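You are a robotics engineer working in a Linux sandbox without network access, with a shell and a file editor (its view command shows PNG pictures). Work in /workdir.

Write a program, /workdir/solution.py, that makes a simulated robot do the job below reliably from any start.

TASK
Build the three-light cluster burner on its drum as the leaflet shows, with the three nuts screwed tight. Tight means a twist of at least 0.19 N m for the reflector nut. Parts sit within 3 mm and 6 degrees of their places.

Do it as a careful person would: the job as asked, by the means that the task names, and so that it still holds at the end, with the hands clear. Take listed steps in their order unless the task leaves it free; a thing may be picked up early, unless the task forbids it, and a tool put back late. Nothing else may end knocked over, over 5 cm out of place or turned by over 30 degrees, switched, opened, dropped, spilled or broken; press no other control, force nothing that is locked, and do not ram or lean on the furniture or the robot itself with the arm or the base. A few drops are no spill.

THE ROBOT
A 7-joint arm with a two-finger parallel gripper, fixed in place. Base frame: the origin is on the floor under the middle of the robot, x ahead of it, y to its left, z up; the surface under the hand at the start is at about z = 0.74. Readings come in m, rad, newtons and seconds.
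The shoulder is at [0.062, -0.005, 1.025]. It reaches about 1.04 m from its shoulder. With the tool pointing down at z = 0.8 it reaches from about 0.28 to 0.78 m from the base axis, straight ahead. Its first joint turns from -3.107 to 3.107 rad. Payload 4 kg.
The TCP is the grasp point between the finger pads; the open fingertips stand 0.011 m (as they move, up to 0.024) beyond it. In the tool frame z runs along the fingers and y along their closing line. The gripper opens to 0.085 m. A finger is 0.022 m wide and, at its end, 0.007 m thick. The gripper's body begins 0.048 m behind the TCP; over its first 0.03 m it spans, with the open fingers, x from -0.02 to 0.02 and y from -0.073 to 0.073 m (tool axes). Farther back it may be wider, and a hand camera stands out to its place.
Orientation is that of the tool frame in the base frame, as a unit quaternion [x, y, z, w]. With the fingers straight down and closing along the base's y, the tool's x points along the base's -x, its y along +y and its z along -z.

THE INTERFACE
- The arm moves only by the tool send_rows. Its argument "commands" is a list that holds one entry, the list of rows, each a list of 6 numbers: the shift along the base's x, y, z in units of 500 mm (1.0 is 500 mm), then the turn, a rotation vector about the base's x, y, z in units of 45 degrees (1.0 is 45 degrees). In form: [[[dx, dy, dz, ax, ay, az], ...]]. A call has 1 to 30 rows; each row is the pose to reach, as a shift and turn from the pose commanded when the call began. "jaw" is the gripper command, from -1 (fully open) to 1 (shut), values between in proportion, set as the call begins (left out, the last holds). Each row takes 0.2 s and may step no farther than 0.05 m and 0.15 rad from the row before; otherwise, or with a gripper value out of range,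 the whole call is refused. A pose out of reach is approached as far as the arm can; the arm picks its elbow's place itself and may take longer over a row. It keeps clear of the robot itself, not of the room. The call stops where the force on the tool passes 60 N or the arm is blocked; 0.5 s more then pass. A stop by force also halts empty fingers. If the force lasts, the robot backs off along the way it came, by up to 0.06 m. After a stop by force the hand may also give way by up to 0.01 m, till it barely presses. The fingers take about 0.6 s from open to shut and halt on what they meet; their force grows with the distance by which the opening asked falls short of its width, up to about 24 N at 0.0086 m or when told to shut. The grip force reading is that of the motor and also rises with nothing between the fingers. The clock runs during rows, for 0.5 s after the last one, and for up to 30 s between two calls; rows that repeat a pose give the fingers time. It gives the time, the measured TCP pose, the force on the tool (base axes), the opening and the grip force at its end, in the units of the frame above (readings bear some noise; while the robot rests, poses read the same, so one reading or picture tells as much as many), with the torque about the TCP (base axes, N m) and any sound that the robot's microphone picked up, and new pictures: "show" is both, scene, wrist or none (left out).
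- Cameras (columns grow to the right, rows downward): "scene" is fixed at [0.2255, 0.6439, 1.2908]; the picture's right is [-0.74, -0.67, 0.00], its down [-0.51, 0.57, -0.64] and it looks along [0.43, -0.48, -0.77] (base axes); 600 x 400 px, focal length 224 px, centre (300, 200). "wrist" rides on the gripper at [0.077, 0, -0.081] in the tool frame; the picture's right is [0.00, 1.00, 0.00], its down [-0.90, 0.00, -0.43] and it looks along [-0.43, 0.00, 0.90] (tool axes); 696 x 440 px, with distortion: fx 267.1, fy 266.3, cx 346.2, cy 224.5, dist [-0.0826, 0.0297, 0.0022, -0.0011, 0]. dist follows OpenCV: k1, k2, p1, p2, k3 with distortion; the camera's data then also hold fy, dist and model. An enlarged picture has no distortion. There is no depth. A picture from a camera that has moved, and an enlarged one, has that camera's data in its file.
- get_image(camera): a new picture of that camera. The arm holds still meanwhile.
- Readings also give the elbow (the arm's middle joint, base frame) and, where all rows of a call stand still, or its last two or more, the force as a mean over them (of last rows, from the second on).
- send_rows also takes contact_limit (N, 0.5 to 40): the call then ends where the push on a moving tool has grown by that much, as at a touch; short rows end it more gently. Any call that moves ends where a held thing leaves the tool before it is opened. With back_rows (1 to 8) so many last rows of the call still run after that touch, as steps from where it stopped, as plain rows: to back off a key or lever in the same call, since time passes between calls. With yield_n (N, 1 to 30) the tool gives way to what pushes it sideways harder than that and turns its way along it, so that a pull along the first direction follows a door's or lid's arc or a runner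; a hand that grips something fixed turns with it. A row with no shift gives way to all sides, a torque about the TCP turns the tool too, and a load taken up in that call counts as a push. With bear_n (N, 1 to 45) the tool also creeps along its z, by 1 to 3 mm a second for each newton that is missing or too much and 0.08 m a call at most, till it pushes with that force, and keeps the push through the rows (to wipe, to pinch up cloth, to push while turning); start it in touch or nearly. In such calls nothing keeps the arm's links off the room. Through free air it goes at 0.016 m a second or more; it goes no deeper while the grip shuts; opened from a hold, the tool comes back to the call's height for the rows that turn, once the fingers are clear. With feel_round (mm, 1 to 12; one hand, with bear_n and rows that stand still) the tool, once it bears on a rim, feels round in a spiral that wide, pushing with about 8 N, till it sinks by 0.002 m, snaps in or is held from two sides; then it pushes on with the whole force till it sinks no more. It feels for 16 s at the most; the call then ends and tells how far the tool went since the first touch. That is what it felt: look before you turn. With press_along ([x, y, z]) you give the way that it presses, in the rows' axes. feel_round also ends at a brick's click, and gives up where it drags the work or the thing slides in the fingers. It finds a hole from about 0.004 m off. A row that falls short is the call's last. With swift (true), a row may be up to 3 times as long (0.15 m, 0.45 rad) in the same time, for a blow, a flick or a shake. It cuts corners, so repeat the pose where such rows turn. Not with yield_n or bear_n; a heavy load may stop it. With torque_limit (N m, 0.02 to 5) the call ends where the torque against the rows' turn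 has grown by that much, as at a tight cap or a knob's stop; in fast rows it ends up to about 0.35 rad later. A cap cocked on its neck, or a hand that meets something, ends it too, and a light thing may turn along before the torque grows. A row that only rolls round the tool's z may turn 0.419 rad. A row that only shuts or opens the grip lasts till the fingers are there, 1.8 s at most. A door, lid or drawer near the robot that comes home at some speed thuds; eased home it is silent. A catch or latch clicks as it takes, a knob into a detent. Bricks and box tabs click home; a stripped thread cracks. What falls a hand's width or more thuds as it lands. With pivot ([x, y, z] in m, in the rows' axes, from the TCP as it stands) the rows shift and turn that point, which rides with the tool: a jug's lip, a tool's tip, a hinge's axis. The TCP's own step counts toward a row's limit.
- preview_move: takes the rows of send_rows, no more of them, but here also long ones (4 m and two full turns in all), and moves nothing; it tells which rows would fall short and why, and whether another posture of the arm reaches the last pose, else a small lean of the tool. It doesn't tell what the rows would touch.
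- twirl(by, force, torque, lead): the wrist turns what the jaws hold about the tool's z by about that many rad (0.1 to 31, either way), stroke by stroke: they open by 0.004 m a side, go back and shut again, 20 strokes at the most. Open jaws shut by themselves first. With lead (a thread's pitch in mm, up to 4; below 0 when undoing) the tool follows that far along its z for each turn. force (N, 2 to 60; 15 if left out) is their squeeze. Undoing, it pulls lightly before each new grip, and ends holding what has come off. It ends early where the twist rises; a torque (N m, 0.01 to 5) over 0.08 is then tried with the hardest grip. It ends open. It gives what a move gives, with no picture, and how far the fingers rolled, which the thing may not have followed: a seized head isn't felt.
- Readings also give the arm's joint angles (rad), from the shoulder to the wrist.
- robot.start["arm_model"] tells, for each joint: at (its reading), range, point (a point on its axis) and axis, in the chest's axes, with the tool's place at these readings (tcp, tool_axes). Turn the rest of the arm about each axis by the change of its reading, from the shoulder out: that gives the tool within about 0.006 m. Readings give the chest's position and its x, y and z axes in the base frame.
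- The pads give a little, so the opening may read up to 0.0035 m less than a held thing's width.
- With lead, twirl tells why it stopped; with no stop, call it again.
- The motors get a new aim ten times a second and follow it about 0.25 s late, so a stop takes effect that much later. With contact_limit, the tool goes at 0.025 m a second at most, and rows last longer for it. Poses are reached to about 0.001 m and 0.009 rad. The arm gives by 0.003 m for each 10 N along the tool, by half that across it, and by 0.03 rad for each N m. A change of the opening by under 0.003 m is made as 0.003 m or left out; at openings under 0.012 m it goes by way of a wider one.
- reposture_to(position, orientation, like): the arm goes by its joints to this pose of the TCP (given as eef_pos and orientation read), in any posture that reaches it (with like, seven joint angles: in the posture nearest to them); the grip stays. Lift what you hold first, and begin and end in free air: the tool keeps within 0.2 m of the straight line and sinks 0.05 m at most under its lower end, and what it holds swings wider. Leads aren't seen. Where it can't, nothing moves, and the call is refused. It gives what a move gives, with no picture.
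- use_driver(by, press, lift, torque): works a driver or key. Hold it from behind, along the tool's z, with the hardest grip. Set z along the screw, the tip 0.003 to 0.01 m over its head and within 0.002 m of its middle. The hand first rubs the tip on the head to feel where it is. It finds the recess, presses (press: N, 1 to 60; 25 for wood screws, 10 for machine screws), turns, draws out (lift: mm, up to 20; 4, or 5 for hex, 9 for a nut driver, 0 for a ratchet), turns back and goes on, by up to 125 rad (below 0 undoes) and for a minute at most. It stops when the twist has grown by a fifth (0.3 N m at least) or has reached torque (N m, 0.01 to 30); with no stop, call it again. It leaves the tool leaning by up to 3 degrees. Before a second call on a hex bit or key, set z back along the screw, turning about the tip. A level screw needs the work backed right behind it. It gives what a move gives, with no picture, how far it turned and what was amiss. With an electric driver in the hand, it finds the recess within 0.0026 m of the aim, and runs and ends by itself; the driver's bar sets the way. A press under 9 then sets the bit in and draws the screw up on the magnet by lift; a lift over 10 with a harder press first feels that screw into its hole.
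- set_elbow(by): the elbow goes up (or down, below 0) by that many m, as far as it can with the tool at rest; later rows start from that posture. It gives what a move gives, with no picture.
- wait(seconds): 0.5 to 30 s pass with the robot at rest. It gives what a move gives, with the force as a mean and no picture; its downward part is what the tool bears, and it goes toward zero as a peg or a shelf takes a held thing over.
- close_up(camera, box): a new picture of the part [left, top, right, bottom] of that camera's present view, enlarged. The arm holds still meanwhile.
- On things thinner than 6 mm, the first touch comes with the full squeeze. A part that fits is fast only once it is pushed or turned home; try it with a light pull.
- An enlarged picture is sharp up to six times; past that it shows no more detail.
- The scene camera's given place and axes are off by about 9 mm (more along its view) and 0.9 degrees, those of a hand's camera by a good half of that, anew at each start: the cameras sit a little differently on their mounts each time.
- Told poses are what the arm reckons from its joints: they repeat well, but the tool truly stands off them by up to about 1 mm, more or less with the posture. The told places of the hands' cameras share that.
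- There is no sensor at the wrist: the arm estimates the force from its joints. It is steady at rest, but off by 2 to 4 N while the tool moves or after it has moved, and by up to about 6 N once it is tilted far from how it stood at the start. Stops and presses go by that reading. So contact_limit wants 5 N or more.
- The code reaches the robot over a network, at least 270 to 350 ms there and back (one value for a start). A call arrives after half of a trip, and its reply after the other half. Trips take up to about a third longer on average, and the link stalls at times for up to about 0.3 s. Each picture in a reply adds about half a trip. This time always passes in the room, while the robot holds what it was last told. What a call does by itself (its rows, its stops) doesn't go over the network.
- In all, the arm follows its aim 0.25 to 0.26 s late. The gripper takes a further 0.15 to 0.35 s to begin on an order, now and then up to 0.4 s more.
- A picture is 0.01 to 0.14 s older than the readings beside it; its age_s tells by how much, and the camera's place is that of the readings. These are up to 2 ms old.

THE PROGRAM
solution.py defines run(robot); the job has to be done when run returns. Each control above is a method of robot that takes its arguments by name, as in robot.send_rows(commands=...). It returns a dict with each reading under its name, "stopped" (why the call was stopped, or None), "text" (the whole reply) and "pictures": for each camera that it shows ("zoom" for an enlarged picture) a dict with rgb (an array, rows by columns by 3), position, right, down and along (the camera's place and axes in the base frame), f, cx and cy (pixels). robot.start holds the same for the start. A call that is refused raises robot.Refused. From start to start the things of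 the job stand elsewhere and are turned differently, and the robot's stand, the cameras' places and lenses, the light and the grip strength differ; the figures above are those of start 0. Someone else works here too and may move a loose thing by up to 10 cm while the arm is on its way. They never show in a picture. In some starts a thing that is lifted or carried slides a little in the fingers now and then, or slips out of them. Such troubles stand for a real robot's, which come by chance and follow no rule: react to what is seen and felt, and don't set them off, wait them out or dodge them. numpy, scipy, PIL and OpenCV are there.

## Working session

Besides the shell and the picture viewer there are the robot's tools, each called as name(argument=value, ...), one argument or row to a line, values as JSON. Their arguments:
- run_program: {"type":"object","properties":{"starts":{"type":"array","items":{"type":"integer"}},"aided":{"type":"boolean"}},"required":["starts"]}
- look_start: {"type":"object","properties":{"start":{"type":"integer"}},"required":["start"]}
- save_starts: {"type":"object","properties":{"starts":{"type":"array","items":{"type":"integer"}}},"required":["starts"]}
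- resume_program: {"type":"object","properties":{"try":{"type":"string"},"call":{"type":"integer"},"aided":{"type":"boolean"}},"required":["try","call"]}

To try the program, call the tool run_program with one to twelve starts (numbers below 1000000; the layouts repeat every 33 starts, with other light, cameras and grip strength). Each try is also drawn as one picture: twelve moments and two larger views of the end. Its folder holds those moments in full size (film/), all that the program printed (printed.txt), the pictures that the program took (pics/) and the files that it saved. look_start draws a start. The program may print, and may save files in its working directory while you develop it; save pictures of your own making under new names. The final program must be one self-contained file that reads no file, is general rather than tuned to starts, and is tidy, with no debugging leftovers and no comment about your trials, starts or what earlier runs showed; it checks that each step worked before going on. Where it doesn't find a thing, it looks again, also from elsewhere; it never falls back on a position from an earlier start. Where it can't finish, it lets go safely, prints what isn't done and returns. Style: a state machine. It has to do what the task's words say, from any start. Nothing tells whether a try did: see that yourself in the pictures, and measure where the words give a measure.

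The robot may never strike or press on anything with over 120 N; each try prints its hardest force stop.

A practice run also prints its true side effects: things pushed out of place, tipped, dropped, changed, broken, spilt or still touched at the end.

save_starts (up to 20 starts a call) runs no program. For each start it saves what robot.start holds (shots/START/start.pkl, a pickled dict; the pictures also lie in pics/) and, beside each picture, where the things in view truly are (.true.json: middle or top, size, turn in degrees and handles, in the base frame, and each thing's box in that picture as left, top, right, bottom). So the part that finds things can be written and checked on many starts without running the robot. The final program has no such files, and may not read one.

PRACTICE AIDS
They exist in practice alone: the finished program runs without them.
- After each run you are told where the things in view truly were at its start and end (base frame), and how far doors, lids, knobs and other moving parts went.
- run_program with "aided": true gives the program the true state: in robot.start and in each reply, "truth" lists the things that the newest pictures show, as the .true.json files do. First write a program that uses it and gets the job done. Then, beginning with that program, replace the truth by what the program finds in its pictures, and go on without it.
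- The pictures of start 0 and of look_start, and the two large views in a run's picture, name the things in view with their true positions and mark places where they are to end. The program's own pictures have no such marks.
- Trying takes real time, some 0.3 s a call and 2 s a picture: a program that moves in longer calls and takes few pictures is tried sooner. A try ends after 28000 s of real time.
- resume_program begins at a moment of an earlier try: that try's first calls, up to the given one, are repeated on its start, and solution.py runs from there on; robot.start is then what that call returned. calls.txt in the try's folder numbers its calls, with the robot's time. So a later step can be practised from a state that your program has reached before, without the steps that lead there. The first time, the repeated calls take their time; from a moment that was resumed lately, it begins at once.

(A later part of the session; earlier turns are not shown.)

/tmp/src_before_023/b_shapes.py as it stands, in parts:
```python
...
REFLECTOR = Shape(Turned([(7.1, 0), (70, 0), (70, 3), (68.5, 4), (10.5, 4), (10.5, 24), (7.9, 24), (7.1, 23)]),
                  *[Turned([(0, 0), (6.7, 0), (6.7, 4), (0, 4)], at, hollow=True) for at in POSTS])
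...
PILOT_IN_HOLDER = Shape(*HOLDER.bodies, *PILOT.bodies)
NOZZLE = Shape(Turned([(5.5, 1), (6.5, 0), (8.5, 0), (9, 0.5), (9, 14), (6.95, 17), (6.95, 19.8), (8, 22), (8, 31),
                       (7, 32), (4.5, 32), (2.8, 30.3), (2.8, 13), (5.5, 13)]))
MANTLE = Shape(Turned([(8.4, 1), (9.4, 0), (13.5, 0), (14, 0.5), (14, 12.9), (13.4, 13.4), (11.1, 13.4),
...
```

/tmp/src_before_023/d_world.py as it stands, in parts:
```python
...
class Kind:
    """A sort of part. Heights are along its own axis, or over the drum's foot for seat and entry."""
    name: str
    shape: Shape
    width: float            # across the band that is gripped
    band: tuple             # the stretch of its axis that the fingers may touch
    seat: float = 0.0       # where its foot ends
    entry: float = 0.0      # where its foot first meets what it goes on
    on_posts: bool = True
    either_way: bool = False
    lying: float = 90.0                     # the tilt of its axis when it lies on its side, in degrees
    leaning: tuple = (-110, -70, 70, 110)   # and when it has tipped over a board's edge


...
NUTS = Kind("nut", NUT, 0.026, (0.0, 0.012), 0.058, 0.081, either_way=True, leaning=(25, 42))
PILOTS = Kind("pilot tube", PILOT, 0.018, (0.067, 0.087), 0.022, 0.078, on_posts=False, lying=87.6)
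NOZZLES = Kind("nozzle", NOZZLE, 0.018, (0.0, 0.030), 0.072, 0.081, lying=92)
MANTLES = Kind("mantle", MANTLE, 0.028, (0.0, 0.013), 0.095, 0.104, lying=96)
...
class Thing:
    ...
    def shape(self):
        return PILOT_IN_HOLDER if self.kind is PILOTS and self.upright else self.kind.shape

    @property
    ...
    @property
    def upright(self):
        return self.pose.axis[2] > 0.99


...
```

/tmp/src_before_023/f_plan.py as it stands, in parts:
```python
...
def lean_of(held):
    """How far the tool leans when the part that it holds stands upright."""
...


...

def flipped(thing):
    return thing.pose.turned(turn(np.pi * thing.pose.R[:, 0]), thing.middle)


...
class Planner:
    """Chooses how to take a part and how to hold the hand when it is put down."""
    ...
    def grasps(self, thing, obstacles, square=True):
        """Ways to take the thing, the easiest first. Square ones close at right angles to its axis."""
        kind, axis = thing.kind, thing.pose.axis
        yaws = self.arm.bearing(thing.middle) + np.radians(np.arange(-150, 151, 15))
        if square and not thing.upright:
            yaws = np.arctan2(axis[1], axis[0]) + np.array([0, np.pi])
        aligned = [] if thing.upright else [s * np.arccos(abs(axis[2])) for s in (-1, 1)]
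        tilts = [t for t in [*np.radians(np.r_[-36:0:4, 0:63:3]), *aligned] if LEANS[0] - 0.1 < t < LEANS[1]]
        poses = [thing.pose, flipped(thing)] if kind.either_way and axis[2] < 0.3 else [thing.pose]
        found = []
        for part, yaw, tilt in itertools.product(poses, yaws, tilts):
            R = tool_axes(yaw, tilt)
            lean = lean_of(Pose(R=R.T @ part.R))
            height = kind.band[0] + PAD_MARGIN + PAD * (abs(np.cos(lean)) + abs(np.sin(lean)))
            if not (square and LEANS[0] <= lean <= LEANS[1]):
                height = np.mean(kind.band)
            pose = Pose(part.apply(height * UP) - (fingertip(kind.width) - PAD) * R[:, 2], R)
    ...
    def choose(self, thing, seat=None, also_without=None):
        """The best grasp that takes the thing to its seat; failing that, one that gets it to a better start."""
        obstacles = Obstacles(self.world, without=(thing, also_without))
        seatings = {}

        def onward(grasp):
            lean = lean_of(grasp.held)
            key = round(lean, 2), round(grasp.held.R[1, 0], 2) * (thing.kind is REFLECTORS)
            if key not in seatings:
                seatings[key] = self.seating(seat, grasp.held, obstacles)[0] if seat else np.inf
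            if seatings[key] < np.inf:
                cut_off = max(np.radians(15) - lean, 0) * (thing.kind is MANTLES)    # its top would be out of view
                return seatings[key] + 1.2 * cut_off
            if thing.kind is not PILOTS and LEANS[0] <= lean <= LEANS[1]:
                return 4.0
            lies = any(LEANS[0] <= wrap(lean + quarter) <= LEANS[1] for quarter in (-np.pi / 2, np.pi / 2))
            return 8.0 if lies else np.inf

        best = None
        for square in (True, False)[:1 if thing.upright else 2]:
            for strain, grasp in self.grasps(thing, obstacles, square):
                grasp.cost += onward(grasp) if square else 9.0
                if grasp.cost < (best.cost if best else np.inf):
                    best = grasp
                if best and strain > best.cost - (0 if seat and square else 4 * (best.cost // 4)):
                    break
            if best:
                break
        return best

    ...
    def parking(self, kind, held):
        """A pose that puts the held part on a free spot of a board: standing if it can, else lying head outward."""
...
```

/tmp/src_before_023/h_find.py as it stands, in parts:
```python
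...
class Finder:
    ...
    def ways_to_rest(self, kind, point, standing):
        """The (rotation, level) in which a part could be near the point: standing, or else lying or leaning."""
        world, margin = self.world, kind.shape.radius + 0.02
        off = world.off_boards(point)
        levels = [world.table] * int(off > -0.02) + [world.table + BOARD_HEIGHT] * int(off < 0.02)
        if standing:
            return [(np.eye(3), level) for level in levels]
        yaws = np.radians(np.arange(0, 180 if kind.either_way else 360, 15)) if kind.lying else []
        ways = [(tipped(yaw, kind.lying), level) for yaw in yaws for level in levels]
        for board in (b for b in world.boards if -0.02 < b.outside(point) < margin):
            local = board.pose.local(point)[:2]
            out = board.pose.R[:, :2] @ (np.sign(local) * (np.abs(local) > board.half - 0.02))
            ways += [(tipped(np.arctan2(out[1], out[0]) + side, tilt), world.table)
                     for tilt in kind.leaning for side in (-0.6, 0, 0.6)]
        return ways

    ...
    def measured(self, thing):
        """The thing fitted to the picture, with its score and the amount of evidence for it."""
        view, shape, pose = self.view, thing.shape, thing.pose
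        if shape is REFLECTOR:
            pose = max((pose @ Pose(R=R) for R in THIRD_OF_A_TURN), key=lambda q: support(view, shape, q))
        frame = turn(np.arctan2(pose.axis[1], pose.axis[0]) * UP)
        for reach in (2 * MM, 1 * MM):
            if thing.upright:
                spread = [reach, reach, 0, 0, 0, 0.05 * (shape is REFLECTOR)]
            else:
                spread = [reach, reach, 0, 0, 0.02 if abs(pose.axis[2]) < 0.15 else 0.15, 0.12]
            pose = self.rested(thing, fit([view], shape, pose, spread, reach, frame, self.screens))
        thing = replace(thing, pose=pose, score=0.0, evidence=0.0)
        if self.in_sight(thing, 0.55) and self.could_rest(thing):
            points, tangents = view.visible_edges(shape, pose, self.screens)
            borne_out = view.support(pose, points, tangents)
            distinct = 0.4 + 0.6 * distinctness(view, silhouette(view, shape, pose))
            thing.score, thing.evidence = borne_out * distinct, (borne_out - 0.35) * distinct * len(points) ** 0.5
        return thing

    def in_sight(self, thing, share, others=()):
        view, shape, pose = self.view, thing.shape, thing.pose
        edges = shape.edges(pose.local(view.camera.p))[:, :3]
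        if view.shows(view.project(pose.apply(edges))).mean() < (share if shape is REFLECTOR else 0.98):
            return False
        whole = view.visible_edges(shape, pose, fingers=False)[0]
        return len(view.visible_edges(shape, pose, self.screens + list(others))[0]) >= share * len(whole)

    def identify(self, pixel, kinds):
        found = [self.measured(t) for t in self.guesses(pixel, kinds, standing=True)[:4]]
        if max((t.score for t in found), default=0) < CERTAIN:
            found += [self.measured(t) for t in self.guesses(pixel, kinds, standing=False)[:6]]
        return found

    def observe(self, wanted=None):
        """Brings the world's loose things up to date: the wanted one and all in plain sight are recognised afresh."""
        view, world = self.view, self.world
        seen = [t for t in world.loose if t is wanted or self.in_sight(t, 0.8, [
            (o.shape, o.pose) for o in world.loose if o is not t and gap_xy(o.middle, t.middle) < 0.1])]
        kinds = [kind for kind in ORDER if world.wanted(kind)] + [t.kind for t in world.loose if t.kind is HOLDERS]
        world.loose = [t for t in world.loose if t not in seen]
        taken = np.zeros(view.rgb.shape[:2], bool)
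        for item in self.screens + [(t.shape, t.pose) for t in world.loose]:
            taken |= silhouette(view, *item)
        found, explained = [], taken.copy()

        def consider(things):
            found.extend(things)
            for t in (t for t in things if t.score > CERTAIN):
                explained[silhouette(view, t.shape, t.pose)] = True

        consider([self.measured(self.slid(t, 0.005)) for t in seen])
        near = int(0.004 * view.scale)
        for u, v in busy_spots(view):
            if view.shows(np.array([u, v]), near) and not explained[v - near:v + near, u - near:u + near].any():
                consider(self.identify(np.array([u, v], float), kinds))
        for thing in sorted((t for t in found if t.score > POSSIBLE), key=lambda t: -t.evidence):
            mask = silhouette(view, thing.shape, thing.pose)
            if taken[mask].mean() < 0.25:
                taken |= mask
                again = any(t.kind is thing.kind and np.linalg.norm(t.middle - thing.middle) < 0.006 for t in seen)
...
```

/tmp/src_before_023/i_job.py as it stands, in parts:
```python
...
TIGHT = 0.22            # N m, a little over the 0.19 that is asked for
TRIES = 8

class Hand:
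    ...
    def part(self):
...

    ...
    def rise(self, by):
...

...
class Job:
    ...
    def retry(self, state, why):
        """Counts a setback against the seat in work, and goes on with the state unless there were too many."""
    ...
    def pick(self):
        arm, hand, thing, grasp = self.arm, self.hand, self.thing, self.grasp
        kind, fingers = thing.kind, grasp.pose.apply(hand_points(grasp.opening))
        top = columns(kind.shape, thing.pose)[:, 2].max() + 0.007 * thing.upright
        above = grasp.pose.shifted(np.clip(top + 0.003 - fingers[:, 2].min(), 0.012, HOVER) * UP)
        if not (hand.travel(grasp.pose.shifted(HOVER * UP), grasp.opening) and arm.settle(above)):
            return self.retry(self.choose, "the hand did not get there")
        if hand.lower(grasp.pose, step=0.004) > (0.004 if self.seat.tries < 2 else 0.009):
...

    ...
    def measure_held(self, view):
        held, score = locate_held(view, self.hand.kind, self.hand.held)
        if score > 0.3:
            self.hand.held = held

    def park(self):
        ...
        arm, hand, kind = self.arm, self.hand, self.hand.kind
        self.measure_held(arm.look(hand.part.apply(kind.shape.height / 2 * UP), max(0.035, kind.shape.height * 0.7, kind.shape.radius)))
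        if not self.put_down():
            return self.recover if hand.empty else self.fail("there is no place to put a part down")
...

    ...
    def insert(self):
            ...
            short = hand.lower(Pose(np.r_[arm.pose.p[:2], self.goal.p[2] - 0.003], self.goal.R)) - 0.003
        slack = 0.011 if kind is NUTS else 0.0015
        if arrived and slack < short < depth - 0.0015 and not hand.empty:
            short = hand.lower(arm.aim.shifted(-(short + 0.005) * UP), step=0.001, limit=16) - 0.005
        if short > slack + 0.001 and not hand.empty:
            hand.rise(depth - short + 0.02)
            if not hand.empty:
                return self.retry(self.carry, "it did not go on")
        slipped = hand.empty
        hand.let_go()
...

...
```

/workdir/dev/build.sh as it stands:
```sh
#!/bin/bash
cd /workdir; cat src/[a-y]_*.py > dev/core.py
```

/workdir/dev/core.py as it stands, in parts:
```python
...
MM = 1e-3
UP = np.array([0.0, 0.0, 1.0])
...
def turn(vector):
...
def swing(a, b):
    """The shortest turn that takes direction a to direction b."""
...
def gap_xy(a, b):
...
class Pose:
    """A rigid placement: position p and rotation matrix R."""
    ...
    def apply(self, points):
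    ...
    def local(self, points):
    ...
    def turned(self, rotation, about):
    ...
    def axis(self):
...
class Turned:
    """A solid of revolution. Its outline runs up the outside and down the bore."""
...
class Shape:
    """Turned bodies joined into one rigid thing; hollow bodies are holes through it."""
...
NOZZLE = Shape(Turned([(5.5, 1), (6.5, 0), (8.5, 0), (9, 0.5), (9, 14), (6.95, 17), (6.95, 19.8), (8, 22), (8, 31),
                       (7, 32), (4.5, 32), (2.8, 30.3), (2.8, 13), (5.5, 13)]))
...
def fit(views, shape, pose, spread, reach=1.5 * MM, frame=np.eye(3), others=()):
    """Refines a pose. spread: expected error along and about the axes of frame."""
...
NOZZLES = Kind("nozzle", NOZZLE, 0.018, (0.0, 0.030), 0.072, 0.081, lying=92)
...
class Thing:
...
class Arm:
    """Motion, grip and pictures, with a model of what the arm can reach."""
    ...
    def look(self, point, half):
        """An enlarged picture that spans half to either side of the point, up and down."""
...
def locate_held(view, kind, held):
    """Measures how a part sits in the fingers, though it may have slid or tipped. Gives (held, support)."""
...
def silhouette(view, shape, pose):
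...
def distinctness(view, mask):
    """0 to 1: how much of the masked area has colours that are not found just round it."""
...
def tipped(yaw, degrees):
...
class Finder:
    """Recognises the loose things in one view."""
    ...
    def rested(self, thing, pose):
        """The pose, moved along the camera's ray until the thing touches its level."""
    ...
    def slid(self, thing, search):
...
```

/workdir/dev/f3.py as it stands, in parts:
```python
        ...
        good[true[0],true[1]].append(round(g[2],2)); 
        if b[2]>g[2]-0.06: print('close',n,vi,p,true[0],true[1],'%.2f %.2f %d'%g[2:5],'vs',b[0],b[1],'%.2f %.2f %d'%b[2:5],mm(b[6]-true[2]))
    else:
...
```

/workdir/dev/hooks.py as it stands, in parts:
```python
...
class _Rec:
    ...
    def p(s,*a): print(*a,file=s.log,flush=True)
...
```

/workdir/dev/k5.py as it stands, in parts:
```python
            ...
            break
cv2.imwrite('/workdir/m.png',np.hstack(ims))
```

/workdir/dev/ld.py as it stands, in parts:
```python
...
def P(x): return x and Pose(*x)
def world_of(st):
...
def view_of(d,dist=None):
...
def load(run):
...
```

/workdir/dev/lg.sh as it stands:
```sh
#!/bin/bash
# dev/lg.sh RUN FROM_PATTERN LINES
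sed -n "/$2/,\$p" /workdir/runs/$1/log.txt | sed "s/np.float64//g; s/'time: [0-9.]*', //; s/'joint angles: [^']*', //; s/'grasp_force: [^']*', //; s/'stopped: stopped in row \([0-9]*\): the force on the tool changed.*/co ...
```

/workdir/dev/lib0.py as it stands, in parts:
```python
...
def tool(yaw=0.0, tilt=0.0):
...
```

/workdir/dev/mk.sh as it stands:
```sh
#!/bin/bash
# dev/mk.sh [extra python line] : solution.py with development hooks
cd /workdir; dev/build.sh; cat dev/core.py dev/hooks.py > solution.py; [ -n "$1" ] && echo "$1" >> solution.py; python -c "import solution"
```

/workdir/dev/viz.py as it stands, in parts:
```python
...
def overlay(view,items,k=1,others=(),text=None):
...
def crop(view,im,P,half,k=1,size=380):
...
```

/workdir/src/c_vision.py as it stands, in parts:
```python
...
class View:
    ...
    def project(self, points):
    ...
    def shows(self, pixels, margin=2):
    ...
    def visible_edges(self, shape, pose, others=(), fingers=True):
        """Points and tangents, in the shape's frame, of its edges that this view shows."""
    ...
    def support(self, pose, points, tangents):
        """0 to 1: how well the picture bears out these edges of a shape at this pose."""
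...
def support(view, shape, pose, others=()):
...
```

```bash
cd /workdir; dev/lg.sh 022_start10 "^approach n 143" 3 400; echo; dev/lg.sh 022_start10 "^choose n 251" 75 330 | grep -v "gone 0 \[\] None"; echo; dev/lg.sh 022_start16 "^approach n 179" 3 400;  dev/lg.sh 021_start14 "^carry n 8" 16 200; dev/lg.sh 022_start18 "^carry n 24" 16 200
```

```text
approach n 143 t520  
   observe 5s gone 2 [('nut', [381, 18, 756], '', 0.66, '')] [0.1, 0.3, 0.0]
pick n 145 t528 [0.0, 0.4, -0.0, 2.2, 0.0, 0.6, -0.0] nut at [381.1, 17.7, 756.0] lean -0 tilt 0 open 40 cost 0.2

choose n 251 t1134 [0.4, 0.9, -0.8, 1.2, 0.6, 1.3, 0.2] 
survey n 251 t1134  
take_stock n 278 t1176 
   observe 1s gone 1 [('mantle', [525, 16, 770], '', 0.71, '')] None
   observe 5s gone 2 [('mantle', [525, 16, 770], '', 0.75, ''), ('nozzle', [365, 83, 766], '', 0.62, ''), ('mantle', [440, 86, 770], '', 0.72, '')] None
   observe 3s gone 4 [('mantle', [440, 87, 770], '', 0.85, ''), ('mantle', [526, 16, 770], '', 0.79, ''), ('mantle', [395, 187, 770], '', 0.79, ''), ('nozzle', [364, 83, 766], '', 0.57, '')] None
   observe 4s gone 2 [('mantle', [394, 187, 770], '', 0.78, '')] None
   observe 2s gone 1 [('mantle', [525, 16, 770], '', 0.75, '')] None
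   observe 2s gone 1 [('holder', [536, 709, 762], '', 0.78, '')] None
   observe 1s gone 1 [('holder', [537, 709, 762], '', 0.78, '')] None
   observe 1s gone 1 [('holder', [537, 709, 762], '', 0.78, '')] None
   observe 2s gone 1 [('holder', [536, 708, 762], '', 0.77, '')] None
survey n 278 t1176  
take_stock n 304 t1242 
   observe 4s gone 3 [('nozzle', [364, 84, 766], '', 0.66, ''), ('mantle', [395, 187, 770], '', 0.82, ''), ('mantle', [440, 87, 770], '', 0.76, ''), ('mantle', [525, 16, 770], '', 0.72, '')] None
   observe 1s gone 3 [('mantle', [440, 87, 770], '', 0.78, ''), ('nozzle', [364, 84, 766], '', 0.63, ''), ('mantle', [395, 187, 770], '', 0.77, '')] None
   observe 1s gone 1 [('holder', [536, 709, 762], '', 0.77, '')] None
   observe 1s gone 1 [('holder', [536, 709, 762], '', 0.74, '')] None
choose n 304 t1242 [0.3, 0.8, -0.5, 0.7, 0.4, 1.4, -0.1] 
approach n 304 t1242  
   observe 2s gone 1 [] []
   RETRY a part is not where it was
search n 306 t1275  
take_stock n 309 t1281 
   observe 6s gone 3 [('mantle', [440, 87, 770], '', 0.84, ''), ('mantle', [525, 16, 770], '', 0.79, ''), ('mantle', [394, 186, 770], '', 0.78, ''), ('nozzle', [434, 30, 766], '', 0.61, '?')] None
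   observe 1s gone 2 [('mantle', [440, 86, 770], '', 0.75, '')] None
survey n 311 t1290  
take_stock n 337 t1329 
   observe 2s gone 1 [('mantle', [525, 16, 770], '', 0.7, '')] None
   observe 5s gone 2 [('mantle', [525, 16, 770], '', 0.76, ''), ('mantle', [440, 87, 770], '', 0.71, ''), ('nozzle', [437, 31, 766], '', 0.59, '?')] None
   observe 3s gone 4 [('mantle', [440, 87, 770], '', 0.84, ''), ('mantle', [394, 187, 770], '', 0.8, ''), ('nozzle', [436, 27, 766], '', 0.69, ''), ('mantle', [526, 16, 770], '', 0.76, '')] None
   observe 4s gone 1 [('mantle', [394, 187, 770], '', 0.79, '')] None
   observe 1s gone 1 [('mantle', [525, 16, 770], '', 0.76, '')] None
   observe 2s gone 1 [('holder', [536, 709, 762], '', 0.77, '')] None
   observe 1s gone 1 [('holder', [537, 709, 762], '', 0.78, '')] None
   observe 1s gone 1 [('holder', [536, 708, 762], '', 0.77, '')] None
   observe 1s gone 1 [('holder', [537, 709, 762], '', 0.78, '')] None
choose n 337 t1329 [0.7, 0.8, -0.5, 0.7, 0.4, 1.4, -0.1] 
approach n 337 t1329  
   observe 1s gone 2 [('mantle', [440, 87, 770], '', 0.78, ''), ('nozzle', [434, 30, 766], '', 0.52, '')] [-2.1, 2.6, -0.0]
pick n 339 t1363 [-0.1, 0.1, -0.2, 2.4, 0.1, 0.4, -0.1] nozzle at [434.0, 29.8, 766.0] lean -0 tilt 0 open 32 cost 0.2
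   lower {'step': 0.004} short -0.1 xy [-0.8, 0.6] F [0.9, -2.5, -0.3]
carry n 346 t1379  
   locate_held ([-1.6, 0.2, 1.3], [-1.7, 2.6, -0.0], (0.36), 'open', 17.2)
   locate_burner ([0.4, 0.1, 0.0], -0.4, 0.73)
insert n 348 t1382 [0.5, 0.7, -0.3, 1.6, 0.2, 1.0, -0.2] 
   call 353 send_rows {'contact_limit': 7} | ['force: [-0.6, -0.7, 0.7]', 'opening: 0.0172', "joints allow a turn about the tool's z of: [3.665, -3.84]", "stopped in row 8: the force on the tool changed by as much as was asked; the commanded pose now lies on the row's line, as far along as the tool got"]
   lower {} short 10.6 xy [0.8, -0.2] F [-0.6, -0.7, 0.7]
   call 354 send_rows {'bear_n': 8, 'feel_round': 3, 'press_along': [0, 0, -1]} | ['force: [-1.7, 1.4, 7.8]', 'mean force: [-0.23, -1.61, 6.95]', 'opening: 0.0172', "joints allow a turn about the tool's z of: [3.665, -3.84]", 'the tool went since the first touch: [0.0037, 0.0005, -0.0003]']
   call 355 send_rows {'contact_limit': 7} | ['force: [0.0, -1.7, -1.7]', 'opening: 0.0172', "joints allow a turn about the tool's z of: [3.665, -3.84]", "stopped in row 5: the force on the tool changed by as much as was asked; the commanded pose now lies on the row's line, as far along as the tool got"]
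   lower {} short 9.6 xy [1.3, -0.1] F [0.0, -1.7, -1.7]
   call 356 send_rows {'contact_limit': 16} | ['force: [-0.6, -1.5, -0.6]', 'opening: 0.0172', "joints allow a turn about the tool's z of: [3.665, -3.84]", "stopped in row 13: the force on the tool changed by as much as was asked; the commanded pose now lies on the row's line, as far along as the tool got"]
   lower {'step': 0.001, 'limit': 16} short 11.4 xy [0.7, 0.2] F [-0.6, -1.5, -0.6]
   RETRY it did not go on
carry n 357 t1416  
   locate_held ([-3.7, 0.6, 0.6], [-0.4, -5.8, 0.0], (0.35), 'open', 17.2)
   locate_burner ([-0.2, 0.0, 0.0], 0.1, 0.73)
   locate_held ([-0.4, 0.2, -0.5], [-0.8, -1.6, 0.0], (0.35), 'open', 17.2)

approach n 179 t781  
   observe 1s gone 2 [('nut', [553, 35, 756], '', 0.78, '')] [0.0, -0.3, 0.0]
pick n 181 t786 [0.1, 0.7, 0.0, 1.6, -0.0, 0.8, -0.2] nut at [553.4, 35.2, 756.1] lean 0 tilt 0 open 40 cost 0.1
carry n 88 t222  
   locate_held ([0.3, -0.1, -0.5], [-0.3, -0.0, 0.0], (0.75), 'open', 19.6)
   locate_burner ([0.2, 0.2, 0.0], 0.1, 0.85)
insert n 90 t226 [0.8, 0.6, 0.3, 1.8, -0.3, 0.5, 0.2] 
   call 95 send_rows {'contact_limit': 7} | ['force: [-0.6, 1.6, -1.2]', 'opening: 0.0193', "joints allow a turn about the tool's z of: [4.014, -4.014]", "stopped in row 30: the force on the tool chan
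   lower {} short 5.8 xy [0.3, -0.0] F [-0.6, 1.6, -1.2]
   lower {'step': 0.001, 'limit': 16} short 7.7 xy [0.9, 0.3] F [-3.5, 0.6, 11.3]
   RETRY it did not go on
carry n 97 t246  
   locate_held ([-1.4, -0.0, 2.1], [0.2, 0.3, -0.0], (0.71), 'open', 19.3)
   locate_burner ([-0.1, -0.1, 0.0], 0.0, 0.86)
insert n 99 t248 [0.7, 0.6, 0.3, 1.8, -0.3, 0.5, 0.2] 
   call 104 send_rows {'contact_limit': 7} | ['force: [1.4, 0.0, -2.4]', 'opening: 0.0193', "joints allow a turn about the tool's z of: [4.014, -4.014]", "stopped in row 29: the force on the tool chan
   lower {} short 5.5 xy [0.7, 0.5] F [1.4, 0.0, -2.4]
   lower {'step': 0.001, 'limit': 16} short 7.2 xy [0.2, 0.1] F [-0.9, -1.2, 8.3]
step_back n 106 t269  
carry n 244 t1135  
   locate_held ([-0.3, 0.1, 0.6], [0.2, 0.3, -0.0], (0.45), 'open', 17.5)
   locate_burner ([0.0, 0.1, 0.0], 0.1, 0.81)
insert n 246 t1138 [0.7, 0.9, -0.3, 1.1, 0.2, 1.2, -0.8] 
   call 251 send_rows {'contact_limit': 7} | ['force: [0.4, -0.7, 0.3]', 'opening: 0.0175', "joints allow a turn about the tool's z of: [2.618, -4.189]", "stopped in row 9: the force on the tool chang
   lower {} short 8.9 xy [-0.2, -0.2] F [0.4, -0.7, 0.3]
   call 252 send_rows {'contact_limit': 16} | ['force: [-0.3, -1.2, -0.2]', 'opening: 0.0175', "joints allow a turn about the tool's z of: [2.618, -4.189]", "stopped in row 13: the force on the tool c
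   lower {'step': 0.001, 'limit': 16} short 11.1 xy [0.1, 0.1] F [-0.3, -1.2, -0.2]
   RETRY it did not go on
carry n 253 t1153  
   locate_held ([0.0, -0.0, -0.2], [-0.3, -0.9, -0.0], (0.43), 'open', 17.5)
   locate_burner ([0.1, -0.2, 0.0], -0.0, 0.8)
insert n 255 t1155 [0.7, 0.9, -0.3, 1.1, 0.2, 1.2, -0.8] 
   lower {} short 2.3 xy [-0.1, 0.2] F [-0.3, -1.3, 4.8]
step_back n 260 t1166  
check n 261 t1168  
```

```bash
cd /workdir/dev; cat > n1.py <<'EOF'
# n1.py RUN n... : nozzles at their true places, with score parts
from ld import *
ims=[]
for a in sys.argv[1:]:
    run,ns=a.split(':'); D=load(run)
    for n in map(int,ns.split(',')):
        d=min(D,key=lambda d:abs(d['n']-n)); w=world_of(d['state'])
        for t in d['truth']:
            if 'nozzle' in t['name'] and t['centre'][2]<0.79:
                v0=view_of(d); c=np.array(t['centre']); v=view_of(d,v0.camera.local(c)[2])
                if not v.shows(v.project(c),20): continue
                f=Finder(v,w); out=[]
                for R in (np.eye(3),tipped(0,180)):
                    th=Thing(NOZZLES,Pose(c-R[:,2]*0.016,R),w.table+0.01); th.pose=f.rested(th,th.pose); th=f.slid(th,0.004)
                    for reach in (2*MM,1*MM): th.pose=f.rested(th,fit([v],NOZZLE,th.pose,[reach,reach,0,0,0,0],reach))
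                    pts,tg=v.visible_edges(NOZZLE,th.pose,f.screens)
                    out.append((th,v.support(th.pose,pts,tg),distinctness(v,silhouette(v,NOZZLE,th.pose)),len(pts)))
                print(run,d['n'],d['tag'],'tilt',t['tilt'],'scale %.0f'%v.scale,[('%.2f %.2f %d'%o[1:]) for o in out])
                b=out[t['tilt']>90]
                ims.append(crop(v,v.rgb[:,:,::-1].copy(),c,0.026,size=300)); ims.append(crop(v,overlay(v,[(NOZZLE,b[0].pose)]),c,0.026,size=300))
                cv2.putText(ims[-2],run[-2:]+' %d'%d['n'],(5,18),0,0.6,(0,255,255),1)
while len(ims)%6: ims.append(ims[0]*0)
cv2.imwrite('/workdir/m.png',np.vstack([np.hstack(ims[i:i+6]) for i in range(0,len(ims),6)]))
EOF
./build.sh; python n1.py 022_start10:145,309,311,339 022_start16:181 022_start18:238 022_start12:230
```

```text
022_start10 145 approach tilt 0 scale 4348 ['0.69 0.88 212', '0.35 0.83 199']
022_start10 309 search tilt 180 scale 1346 ['0.69 1.00 228', '0.79 1.00 234']
022_start10 311 take_stock tilt 180 scale 3471 ['0.50 0.76 229', '0.70 1.00 225']
022_start10 339 approach tilt 180 scale 4251 ['0.52 0.99 186', '0.76 1.00 219']
022_start16 181 approach tilt 0 scale 5071 ['0.71 1.00 188', '0.41 0.82 218']
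022_start16 181 approach tilt 0 scale 4548 ['0.76 1.00 216', '0.39 0.98 207']
022_start18 237 approach tilt 0 scale 4307 ['0.66 0.69 231', '0.34 0.66 219']
```

View /workdir/m.png

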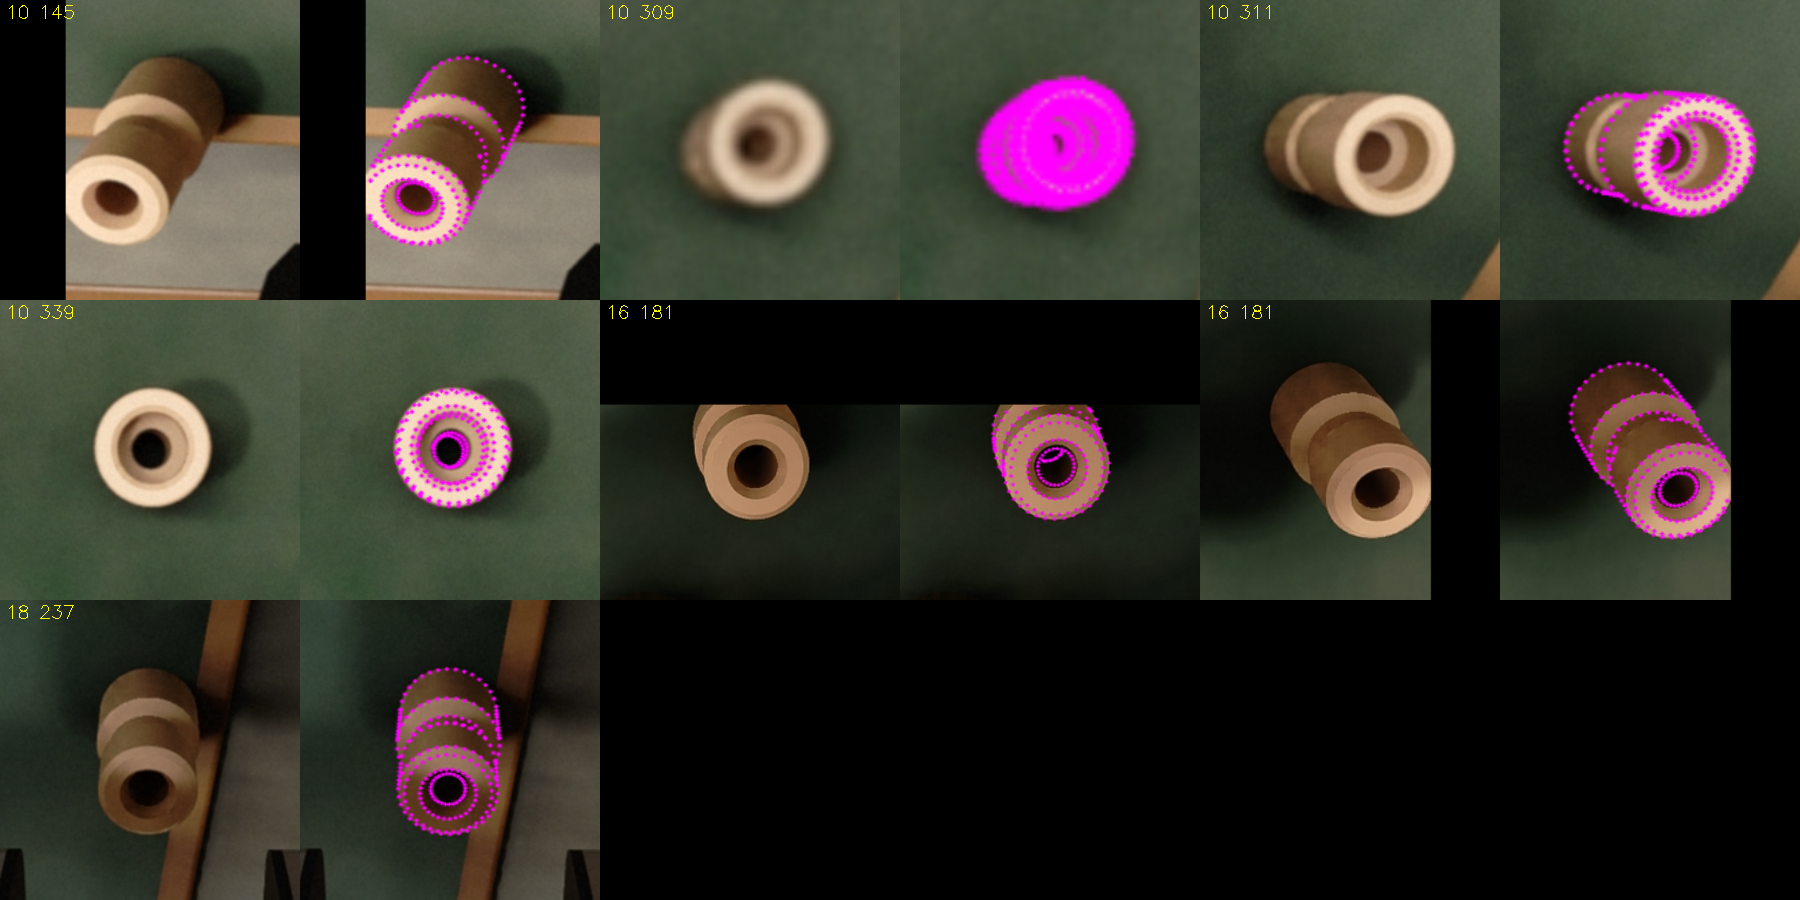

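```bash
cd /workdir/dev; cat > n2.py <<'EOF'
from ld import *
S=[]
for run in ['022_start10','022_start16','022_start18','022_start12','022_start15','021_start5','022_start8','021_start7']:
    for d in load(run):
        st=d['state']; w=None
        if d['tag']=='approach' and st['thing'][0]=='nozzle':
            w=world_of(st); c=P(st['thing'][1]).apply(UP*0.016)
            t=min((t for t in d['truth'] if 'nozzle' in t['name']),key=lambda t:np.linalg.norm(t['centre']-c),default=None)
            if t is None or np.linalg.norm(t['centre']-c)>0.01 or 5<t['tilt']<175: continue
            v=view_of(d,view_of(d).camera.local(c)[2]); f=Finder(v,w); R=np.eye(3) if t['tilt']<5 else tipped(0,180)
            th=Thing(NOZZLES,Pose(c-R[:,2]*0.016,R),w.table+0.01); th.pose=f.rested(th,th.pose); q=f.slid(th,0.004).pose
        elif d['tag']=='carry' and st['kind']=='nozzle' and run!='022_start10':
            v=view_of(d,0.13); q=v.tool@P(st['held'])
        else: continue
        for reach in (2*MM,1*MM): q=fit([v],NOZZLE,q,[reach,reach,reach,0.01,0.01,0],reach)
        if support(v,NOZZLE,q)>0.4: v.tensor; del v.rgb; S.append([v,q,d['tag']])
print(len(S))
def mk(x):
    a,b,c,d,e,f,g,h,i,j,k,l,m,n,o=x
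    return Shape(Turned([(5.5,a),(b,0),(c,0),(9,9-c),(9,d),(e,f),(e,g),(8,h),(8,i),(j,32),(k,32),(l,m),(l,n),(o,n)]))
x=np.array([1,6.5,8.5,14,6.95,17,19.8,22,31,7,4.5,2.8,30.3,13,5.5])
def ev(x):
    sh=mk(x); return np.array([support(v,sh,q) for v,q,_ in S])
best=ev(x); tags=np.array([s[2] for s in S]); print([(t,best[tags==t].mean().round(3)) for t in set(tags)])
for it in range(3):
    for i in range(14):
        for dlt in (0.6,-0.6,0.3,-0.3,0.12,-0.12):
            y=x.copy(); y[i]+=dlt
            if y[2]>8.9 or y[0]<0.3: continue
            r=ev(y)
            if r.mean()>best.mean()+2e-4: x,best=y,r
    sh=mk(x)
    for s in S: s[1]=fit([s[0]],sh,s[1],[.5*MM]*3+[.01,.01,0],0.7*MM)
    best=ev(x); print(np.round(x,2).tolist(),[(t,best[tags==t].mean().round(3)) for t in set(tags)],flush=True)
EOF
time python n2.py
```

```text
46
[(np.str_('approach'), np.float64(0.698)), (np.str_('carry'), np.float64(0.556))]
[0.4, 6.5, 8.8, 13.7, 7.97, 17.3, 19.8, 22.3, 31.0, 7.12, 4.5, 3.58, 30.3, 13.0, 5.5] [(np.str_('approach'), np.float64(0.748)), (np.str_('carry'), np.float64(0.631))]
[0.4, 6.5, 8.8, 13.22, 8.27, 17.3, 19.2, 22.3, 31.0, 7.12, 4.5, 3.58, 30.3, 13.0, 5.5] [(np.str_('approach'), np.float64(0.759)), (np.str_('carry'), np.float64(0.635))]
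[0.4, 6.5, 8.8, 12.8, 8.27, 16.7, 19.2, 22.3, 31.0, 7.12, 4.5, 3.58, 30.3, 13.0, 5.5] [(np.str_('approach'), np.float64(0.759)), (np.str_('carry'), np.float64(0.639))]
real	0m17.345s
user	0m17.068s
sys	0m0.380s
```

```bash
cd /workdir/dev; sed -i 's/if y\[2\]>8.9 or y\[0\]<0.3: continue/if y[2]>8.8 or y[0]<0.5 or y[4]>7.2 or abs(y[3]-14)>0.7 or abs(y[5]-17)>0.7: continue/' n2.py; cat >> n2.py <<'EOF'
import random
ims=[]
for s in [s for s in S if s[2]=='carry'][::5][:4]+[s for s in S if s[2]!='carry'][::6][:4]:
    v,q,_=s; t=v.tensor; g=np.sqrt(t[...,0]+t[...,2]); v.rgb=np.repeat(np.uint8(255*g/(g+12))[...,None],3,2)
    ims.append(crop(v,overlay(v,[(mk(x),q)]),q.apply(UP*0.016),0.022,size=480))
cv2.imwrite('/workdir/m.png',np.vstack([np.hstack(ims[i:i+4]) for i in range(0,8,4)]))
EOF
python n2.py
```

```text
46
[(np.str_('carry'), np.float64(0.556)), (np.str_('approach'), np.float64(0.698))]
[1.0, 5.6, 8.8, 13.7, 6.77, 17.0, 20.1, 22.0, 31.0, 7.12, 4.5, 3.1, 30.0, 13.0, 5.5] [(np.str_('carry'), np.float64(0.568)), (np.str_('approach'), np.float64(0.737))]
[1.0, 5.6, 8.8, 13.7, 6.77, 16.7, 20.1, 22.0, 31.0, 7.12, 4.5, 3.1, 30.0, 13.0, 5.5] [(np.str_('carry'), np.float64(0.569)), (np.str_('approach'), np.float64(0.737))]
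[1.0, 5.6, 8.8, 13.7, 6.77, 16.7, 20.1, 22.0, 31.0, 7.12, 4.5, 3.22, 30.0, 13.0, 5.5] [(np.str_('carry'), np.float64(0.57)), (np.str_('approach'), np.float64(0.737))]
```

View /workdir/m.png

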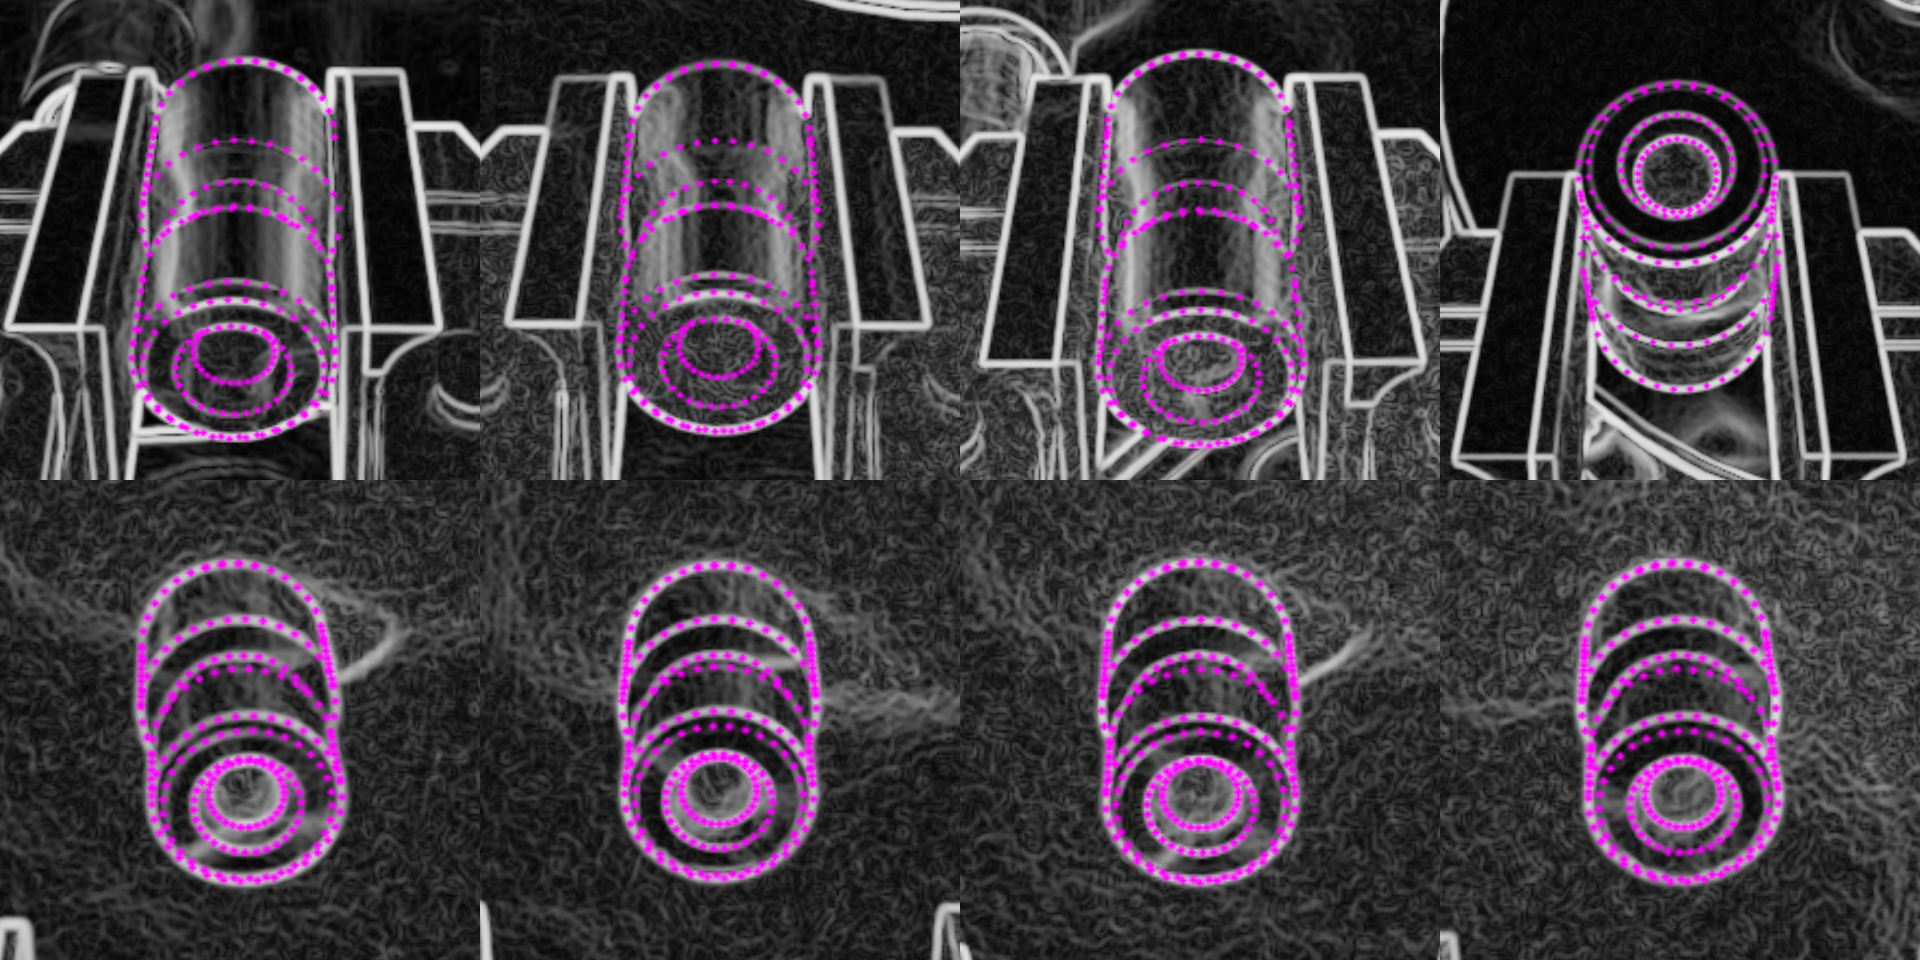

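```bash
cd /workdir; python - <<'EOF'
def sub(p,*pairs):
    s=open('src/'+p).read()
    for a,b in pairs:
        assert s.count(a)==1,(p,a,s.count(a))
        s=s.replace(a,b)
    open('src/'+p,'w').write(s)
sub('b_shapes.py',('''NOZZLE = Shape(Turned([(5.5, 1), (6.5, 0), (8.5, 0), (9, 0.5), (9, 14), (6.95, 17), (6.95, 19.8), (8, 22), (8, 31),
                       (7, 32), (4.5, 32), (2.8, 30.3), (2.8, 13), (5.5, 13)]))''',
'''NOZZLE = Shape(Turned([(5.6, 0), (8.7, 0), (9, 0.3), (9, 13.7), (6.8, 16.8), (6.8, 20.1), (8, 22), (8, 31), (7.1, 32),
                       (4.5, 32), (3.2, 30), (3.2, 13), (5.6, 13)]))'''))
sub('d_world.py',('''    lying: float = 90.0                     # the tilt of its axis when it lies on its side, in degrees
    leaning: tuple = (-110, -70, 70, 110)   # and when it has tipped over a board's edge
''','''    standing: tuple = (0,)                  # the tilts of its axis, in degrees, when it stands,
    lying: float = 90.0                     # when it lies on its side,
    leaning: tuple = (-110, -70, 70, 110)   # and when it has tipped over a board's edge
'''),
('0.072, 0.081, lying=92)','0.072, 0.081, standing=(0, 180), lying=92)'),
('''        return PILOT_IN_HOLDER if self.kind is PILOTS and self.upright else self.kind.shape
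''','''        return PILOT_IN_HOLDER if self.kind is PILOTS and self.stands else self.kind.shape
'''),
('''    def upright(self):
        return self.pose.axis[2] > 0.99
''','''    def stands(self):
        """Whether it is on its foot or on its head."""
        return abs(self.pose.axis[2]) > 0.99
'''))
sub('f_plan.py',('''def flipped(thing):
    return thing.pose.turned(turn(np.pi * thing.pose.R[:, 0]), thing.middle)
''','''def flipped(kind, pose):
    """The pose of a part that takes up the same room the other way round."""
    return pose.turned(turn(np.pi * pose.R[:, 0]), pose.apply(UP * kind.shape.height / 2))
'''),
('if square and not thing.upright:','if square and not thing.stands:'),
('aligned = [] if thing.upright else','aligned = [] if thing.stands else'),
('[thing.pose, flipped(thing)]','[thing.pose, flipped(kind, thing.pose)]'),
('[:1 if thing.upright else 2]','[:1 if thing.stands else 2]'),
('''max(np.radians(15) - lean, 0) * (thing.kind is MANTLES)    # its top would be out of view
                return seatings[key] + 1.2 * cut_off''','''max(np.radians(12) - lean, 0) * (thing.kind is MANTLES)    # its top would be out of view
                return seatings[key] + 3.0 * cut_off'''))
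sub('h_find.py',('''            return [(np.eye(3), level) for level in levels]''','''            return [(tipped(0.0, tilt), level) for tilt in kind.standing for level in levels]'''),
('            if thing.upright:\n','            if thing.stands:\n'),
('''    def in_sight(self, thing, share, others=()):
        view, shape, pose = self.view, thing.shape, thing.pose
        edges = shape.edges(pose.local(view.camera.p))[:, :3]
        if view.shows(view.project(pose.apply(edges))).mean() < (share if shape is REFLECTOR else 0.98):
''','''    def in_sight(self, thing, share, others=(), margin=0.0):
        """Whether it lies within the picture by this margin, with at least this share of its edges unhidden."""
        view, shape, pose = self.view, thing.shape, thing.pose
        edges = view.project(pose.apply(shape.edges(pose.local(view.camera.p))[:, :3]))
        if view.shows(edges, 2 + margin * view.scale).mean() < (share if shape is REFLECTOR else 0.98):
'''),
('''            (o.shape, o.pose) for o in world.loose if o is not t and gap_xy(o.middle, t.middle) < 0.1])]''',
'''            (o.shape, o.pose) for o in world.loose if o is not t and gap_xy(o.middle, t.middle) < 0.1], 0.003)]'''),
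('''standing=True)[:4]]''','''standing=True)[:5]]'''),
('''        consider([self.measured(self.slid(t, 0.005)) for t in seen])
''','''        upended = [replace(t, pose=flipped(t.kind, t.pose)) for t in seen if t.stands and 180 in t.kind.standing]
        consider([self.measured(self.slid(t, 0.005)) for t in seen + upended])
'''))
sub('i_job.py',('0.007 * thing.upright','0.007 * thing.stands'),
('''        held, score = locate_held(view, self.hand.kind, self.hand.held)
        if score > 0.3:
            self.hand.held = held
''','''        hand = self.hand
        held, score = locate_held(view, hand.kind, hand.held)
        if score < 0.5 and 180 in hand.kind.standing:
            upended, rival = locate_held(view, hand.kind, flipped(hand.kind, hand.held))
            held, score = (upended, rival) if rival > score + 0.1 else (held, score)
        if score > 0.3:
            hand.held = held
'''),
('''        self.measure_held(arm.look(hand.part.apply(kind.shape.height / 2 * UP), max(0.035, kind.shape.height * 0.7, kind.shape.radius)))
''','''        half = max(0.035, kind.shape.height * 0.7, kind.shape.radius)
        self.measure_held(arm.look(hand.part.apply(kind.shape.height / 2 * UP), half))
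'''),
('''        if thing.upright:
            thing.pose = Pose(np.r_[thing.pose.p[:2], thing.level], swing(thing.pose.axis, UP) @ thing.pose.R)
''','''        if thing.pose.axis[2] > 0.99:
            thing.pose = Pose(np.r_[thing.pose.p[:2], thing.level], swing(thing.pose.axis, UP) @ thing.pose.R)
'''),
('''        slack = 0.011 if kind is NUTS else 0.0015
''','''        slack = {NUTS: 0.011, PILOTS: 0.004}.get(kind, 0.0015)
'''),
('''        if short > slack + 0.001 and not hand.empty:
            hand.rise(depth - short + 0.02)
            if not hand.empty:
                return self.retry(self.carry, "it did not go on")
''','''        if short > slack + 0.003 and not hand.empty:
            hand.rise(depth - short + 0.02)
            if not hand.empty:
                return self.retry(self.park if seat.tries % 4 == 3 else self.carry, "it did not go on")
'''),
('TRIES = 8','TRIES = 14'))
EOF
grep -n "upright" src/*.py; dev/build.sh; cd dev; cat > n3.py <<'EOF'
from ld import *
D=load('022_start10')
for d in D:
    st=d['state']
    if d['tag']=='carry' and st['kind']=='nozzle':
        v=view_of(d,0.13); e=P(st['held'])
        print(d['n'],'%.2f %.2f'%(locate_held(v,NOZZLES,e)[1],locate_held(v,NOZZLES,flipped(NOZZLES,e))[1]))
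for run in ['022_start18','022_start16']:
  for d in load(run):
    st=d['state']
    if d['tag']=='carry' and st['kind']=='nozzle':
        v=view_of(d,0.13); e=P(st['held'])
        print(run,d['n'],'%.2f %.2f'%(locate_held(v,NOZZLES,e)[1],locate_held(v,NOZZLES,flipped(NOZZLES,e))[1]))
for n in (309,311,339):
    d=min(D,key=lambda d:abs(d['n']-n)); w=world_of(d['state']); v=view_of(d,{309:0.42,311:0.42,339:0.17}[n])
    v=view_of(d,v.camera.local([0.435,0.03,0.766])[2])
    Finder(v,w).observe()
    print(n,[(t.kind.name,np.round(t.middle,3).tolist(),round(t.pose.axis[2],2),round(t.score,2)) for t in w.loose if t.kind is NOZZLES])
import types
s=pickle.load(open('/workdir/shots/10/start.pkl','rb')); arm=Arm(types.SimpleNamespace(start=s)); pl=Planner(arm,w)
t=[t for t in w.loose if t.kind is NOZZLES][0]; seat=[s for s in w.seats if not s.filled][0]
g=pl.choose(t,seat); print(seat.kind.name,g.cost,np.degrees(lean_of(g.held)),np.degrees(np.arcsin(g.pose.R[2,0])),g.pose.p,g.opening)
w.loose.remove(t); q=pl.parking(NOZZLES,g.held); print(q.p,np.degrees(np.arcsin(q.R[2,0])),(q@g.held).axis,(q@g.held).p)
t=Thing(NOZZLES,q@g.held,w.table+0.01,sure=True); w.loose.append(t); g=pl.choose(t,seat); print(g.cost,np.degrees(lean_of(g.held)),np.degrees(np.arcsin(g.pose.R[2,0])))
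EOF
python n3.py
```

```text
src/d_world.py:80:    """Rows of (x, y, top, radius): upright cylinders that cover the shape."""
src/f_plan.py:44:    """How far the tool leans when the part that it holds stands upright."""
224 0.50 0.41
243 0.53 0.41
348 0.34 0.47
359 0.32 0.45
361 0.34 0.47
372 0.36 0.50
383 0.34 0.48
394 0.34 0.50
405 0.35 0.48
416 0.34 0.45
426 0.34 0.49
022_start18 227 0.54 0.38
022_start18 246 0.47 0.33
022_start18 255 0.45 0.33
022_start18 273 0.55 0.42
022_start16 236 0.56 0.38
022_start16 255 0.54 0.39
022_start16 300 0.60 0.44
309 [('nozzle', [0.435, 0.029, 0.766], np.float64(-1.0), 0.78)]
311 [('nozzle', [0.435, 0.029, 0.766], np.float64(-1.0), 0.75)]
339 [('nozzle', [0.435, 0.029, 0.766], np.float64(-1.0), 0.83)]
nozzle 8.177993200531398 144.00000000006327 -35.999999999999986 [0.42985218 0.02287137 0.77806776] 0.032
[0.53295112 0.1446568  0.77484106] 54.000000000063245 [9.99594568e-01 2.84727755e-02 2.11174628e-16] [0.52900649 0.14454444 0.76692978]
0.5427589221636027 61.999999999999986 -28.0
```

```bash
cd /workdir; dev/mk.sh; ls -la solution.py; free -m; df -h /workdir | tail -1
```

```text
-rw-r--r-- 1 agent agent 91692 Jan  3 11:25 solution.py
               total        used        free      shared  buff/cache   available
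Mem:            3984         385        3227          13         601        3599
Swap:              0           0           0
/dev/vda        252G  3.8G   78G   5% /
```

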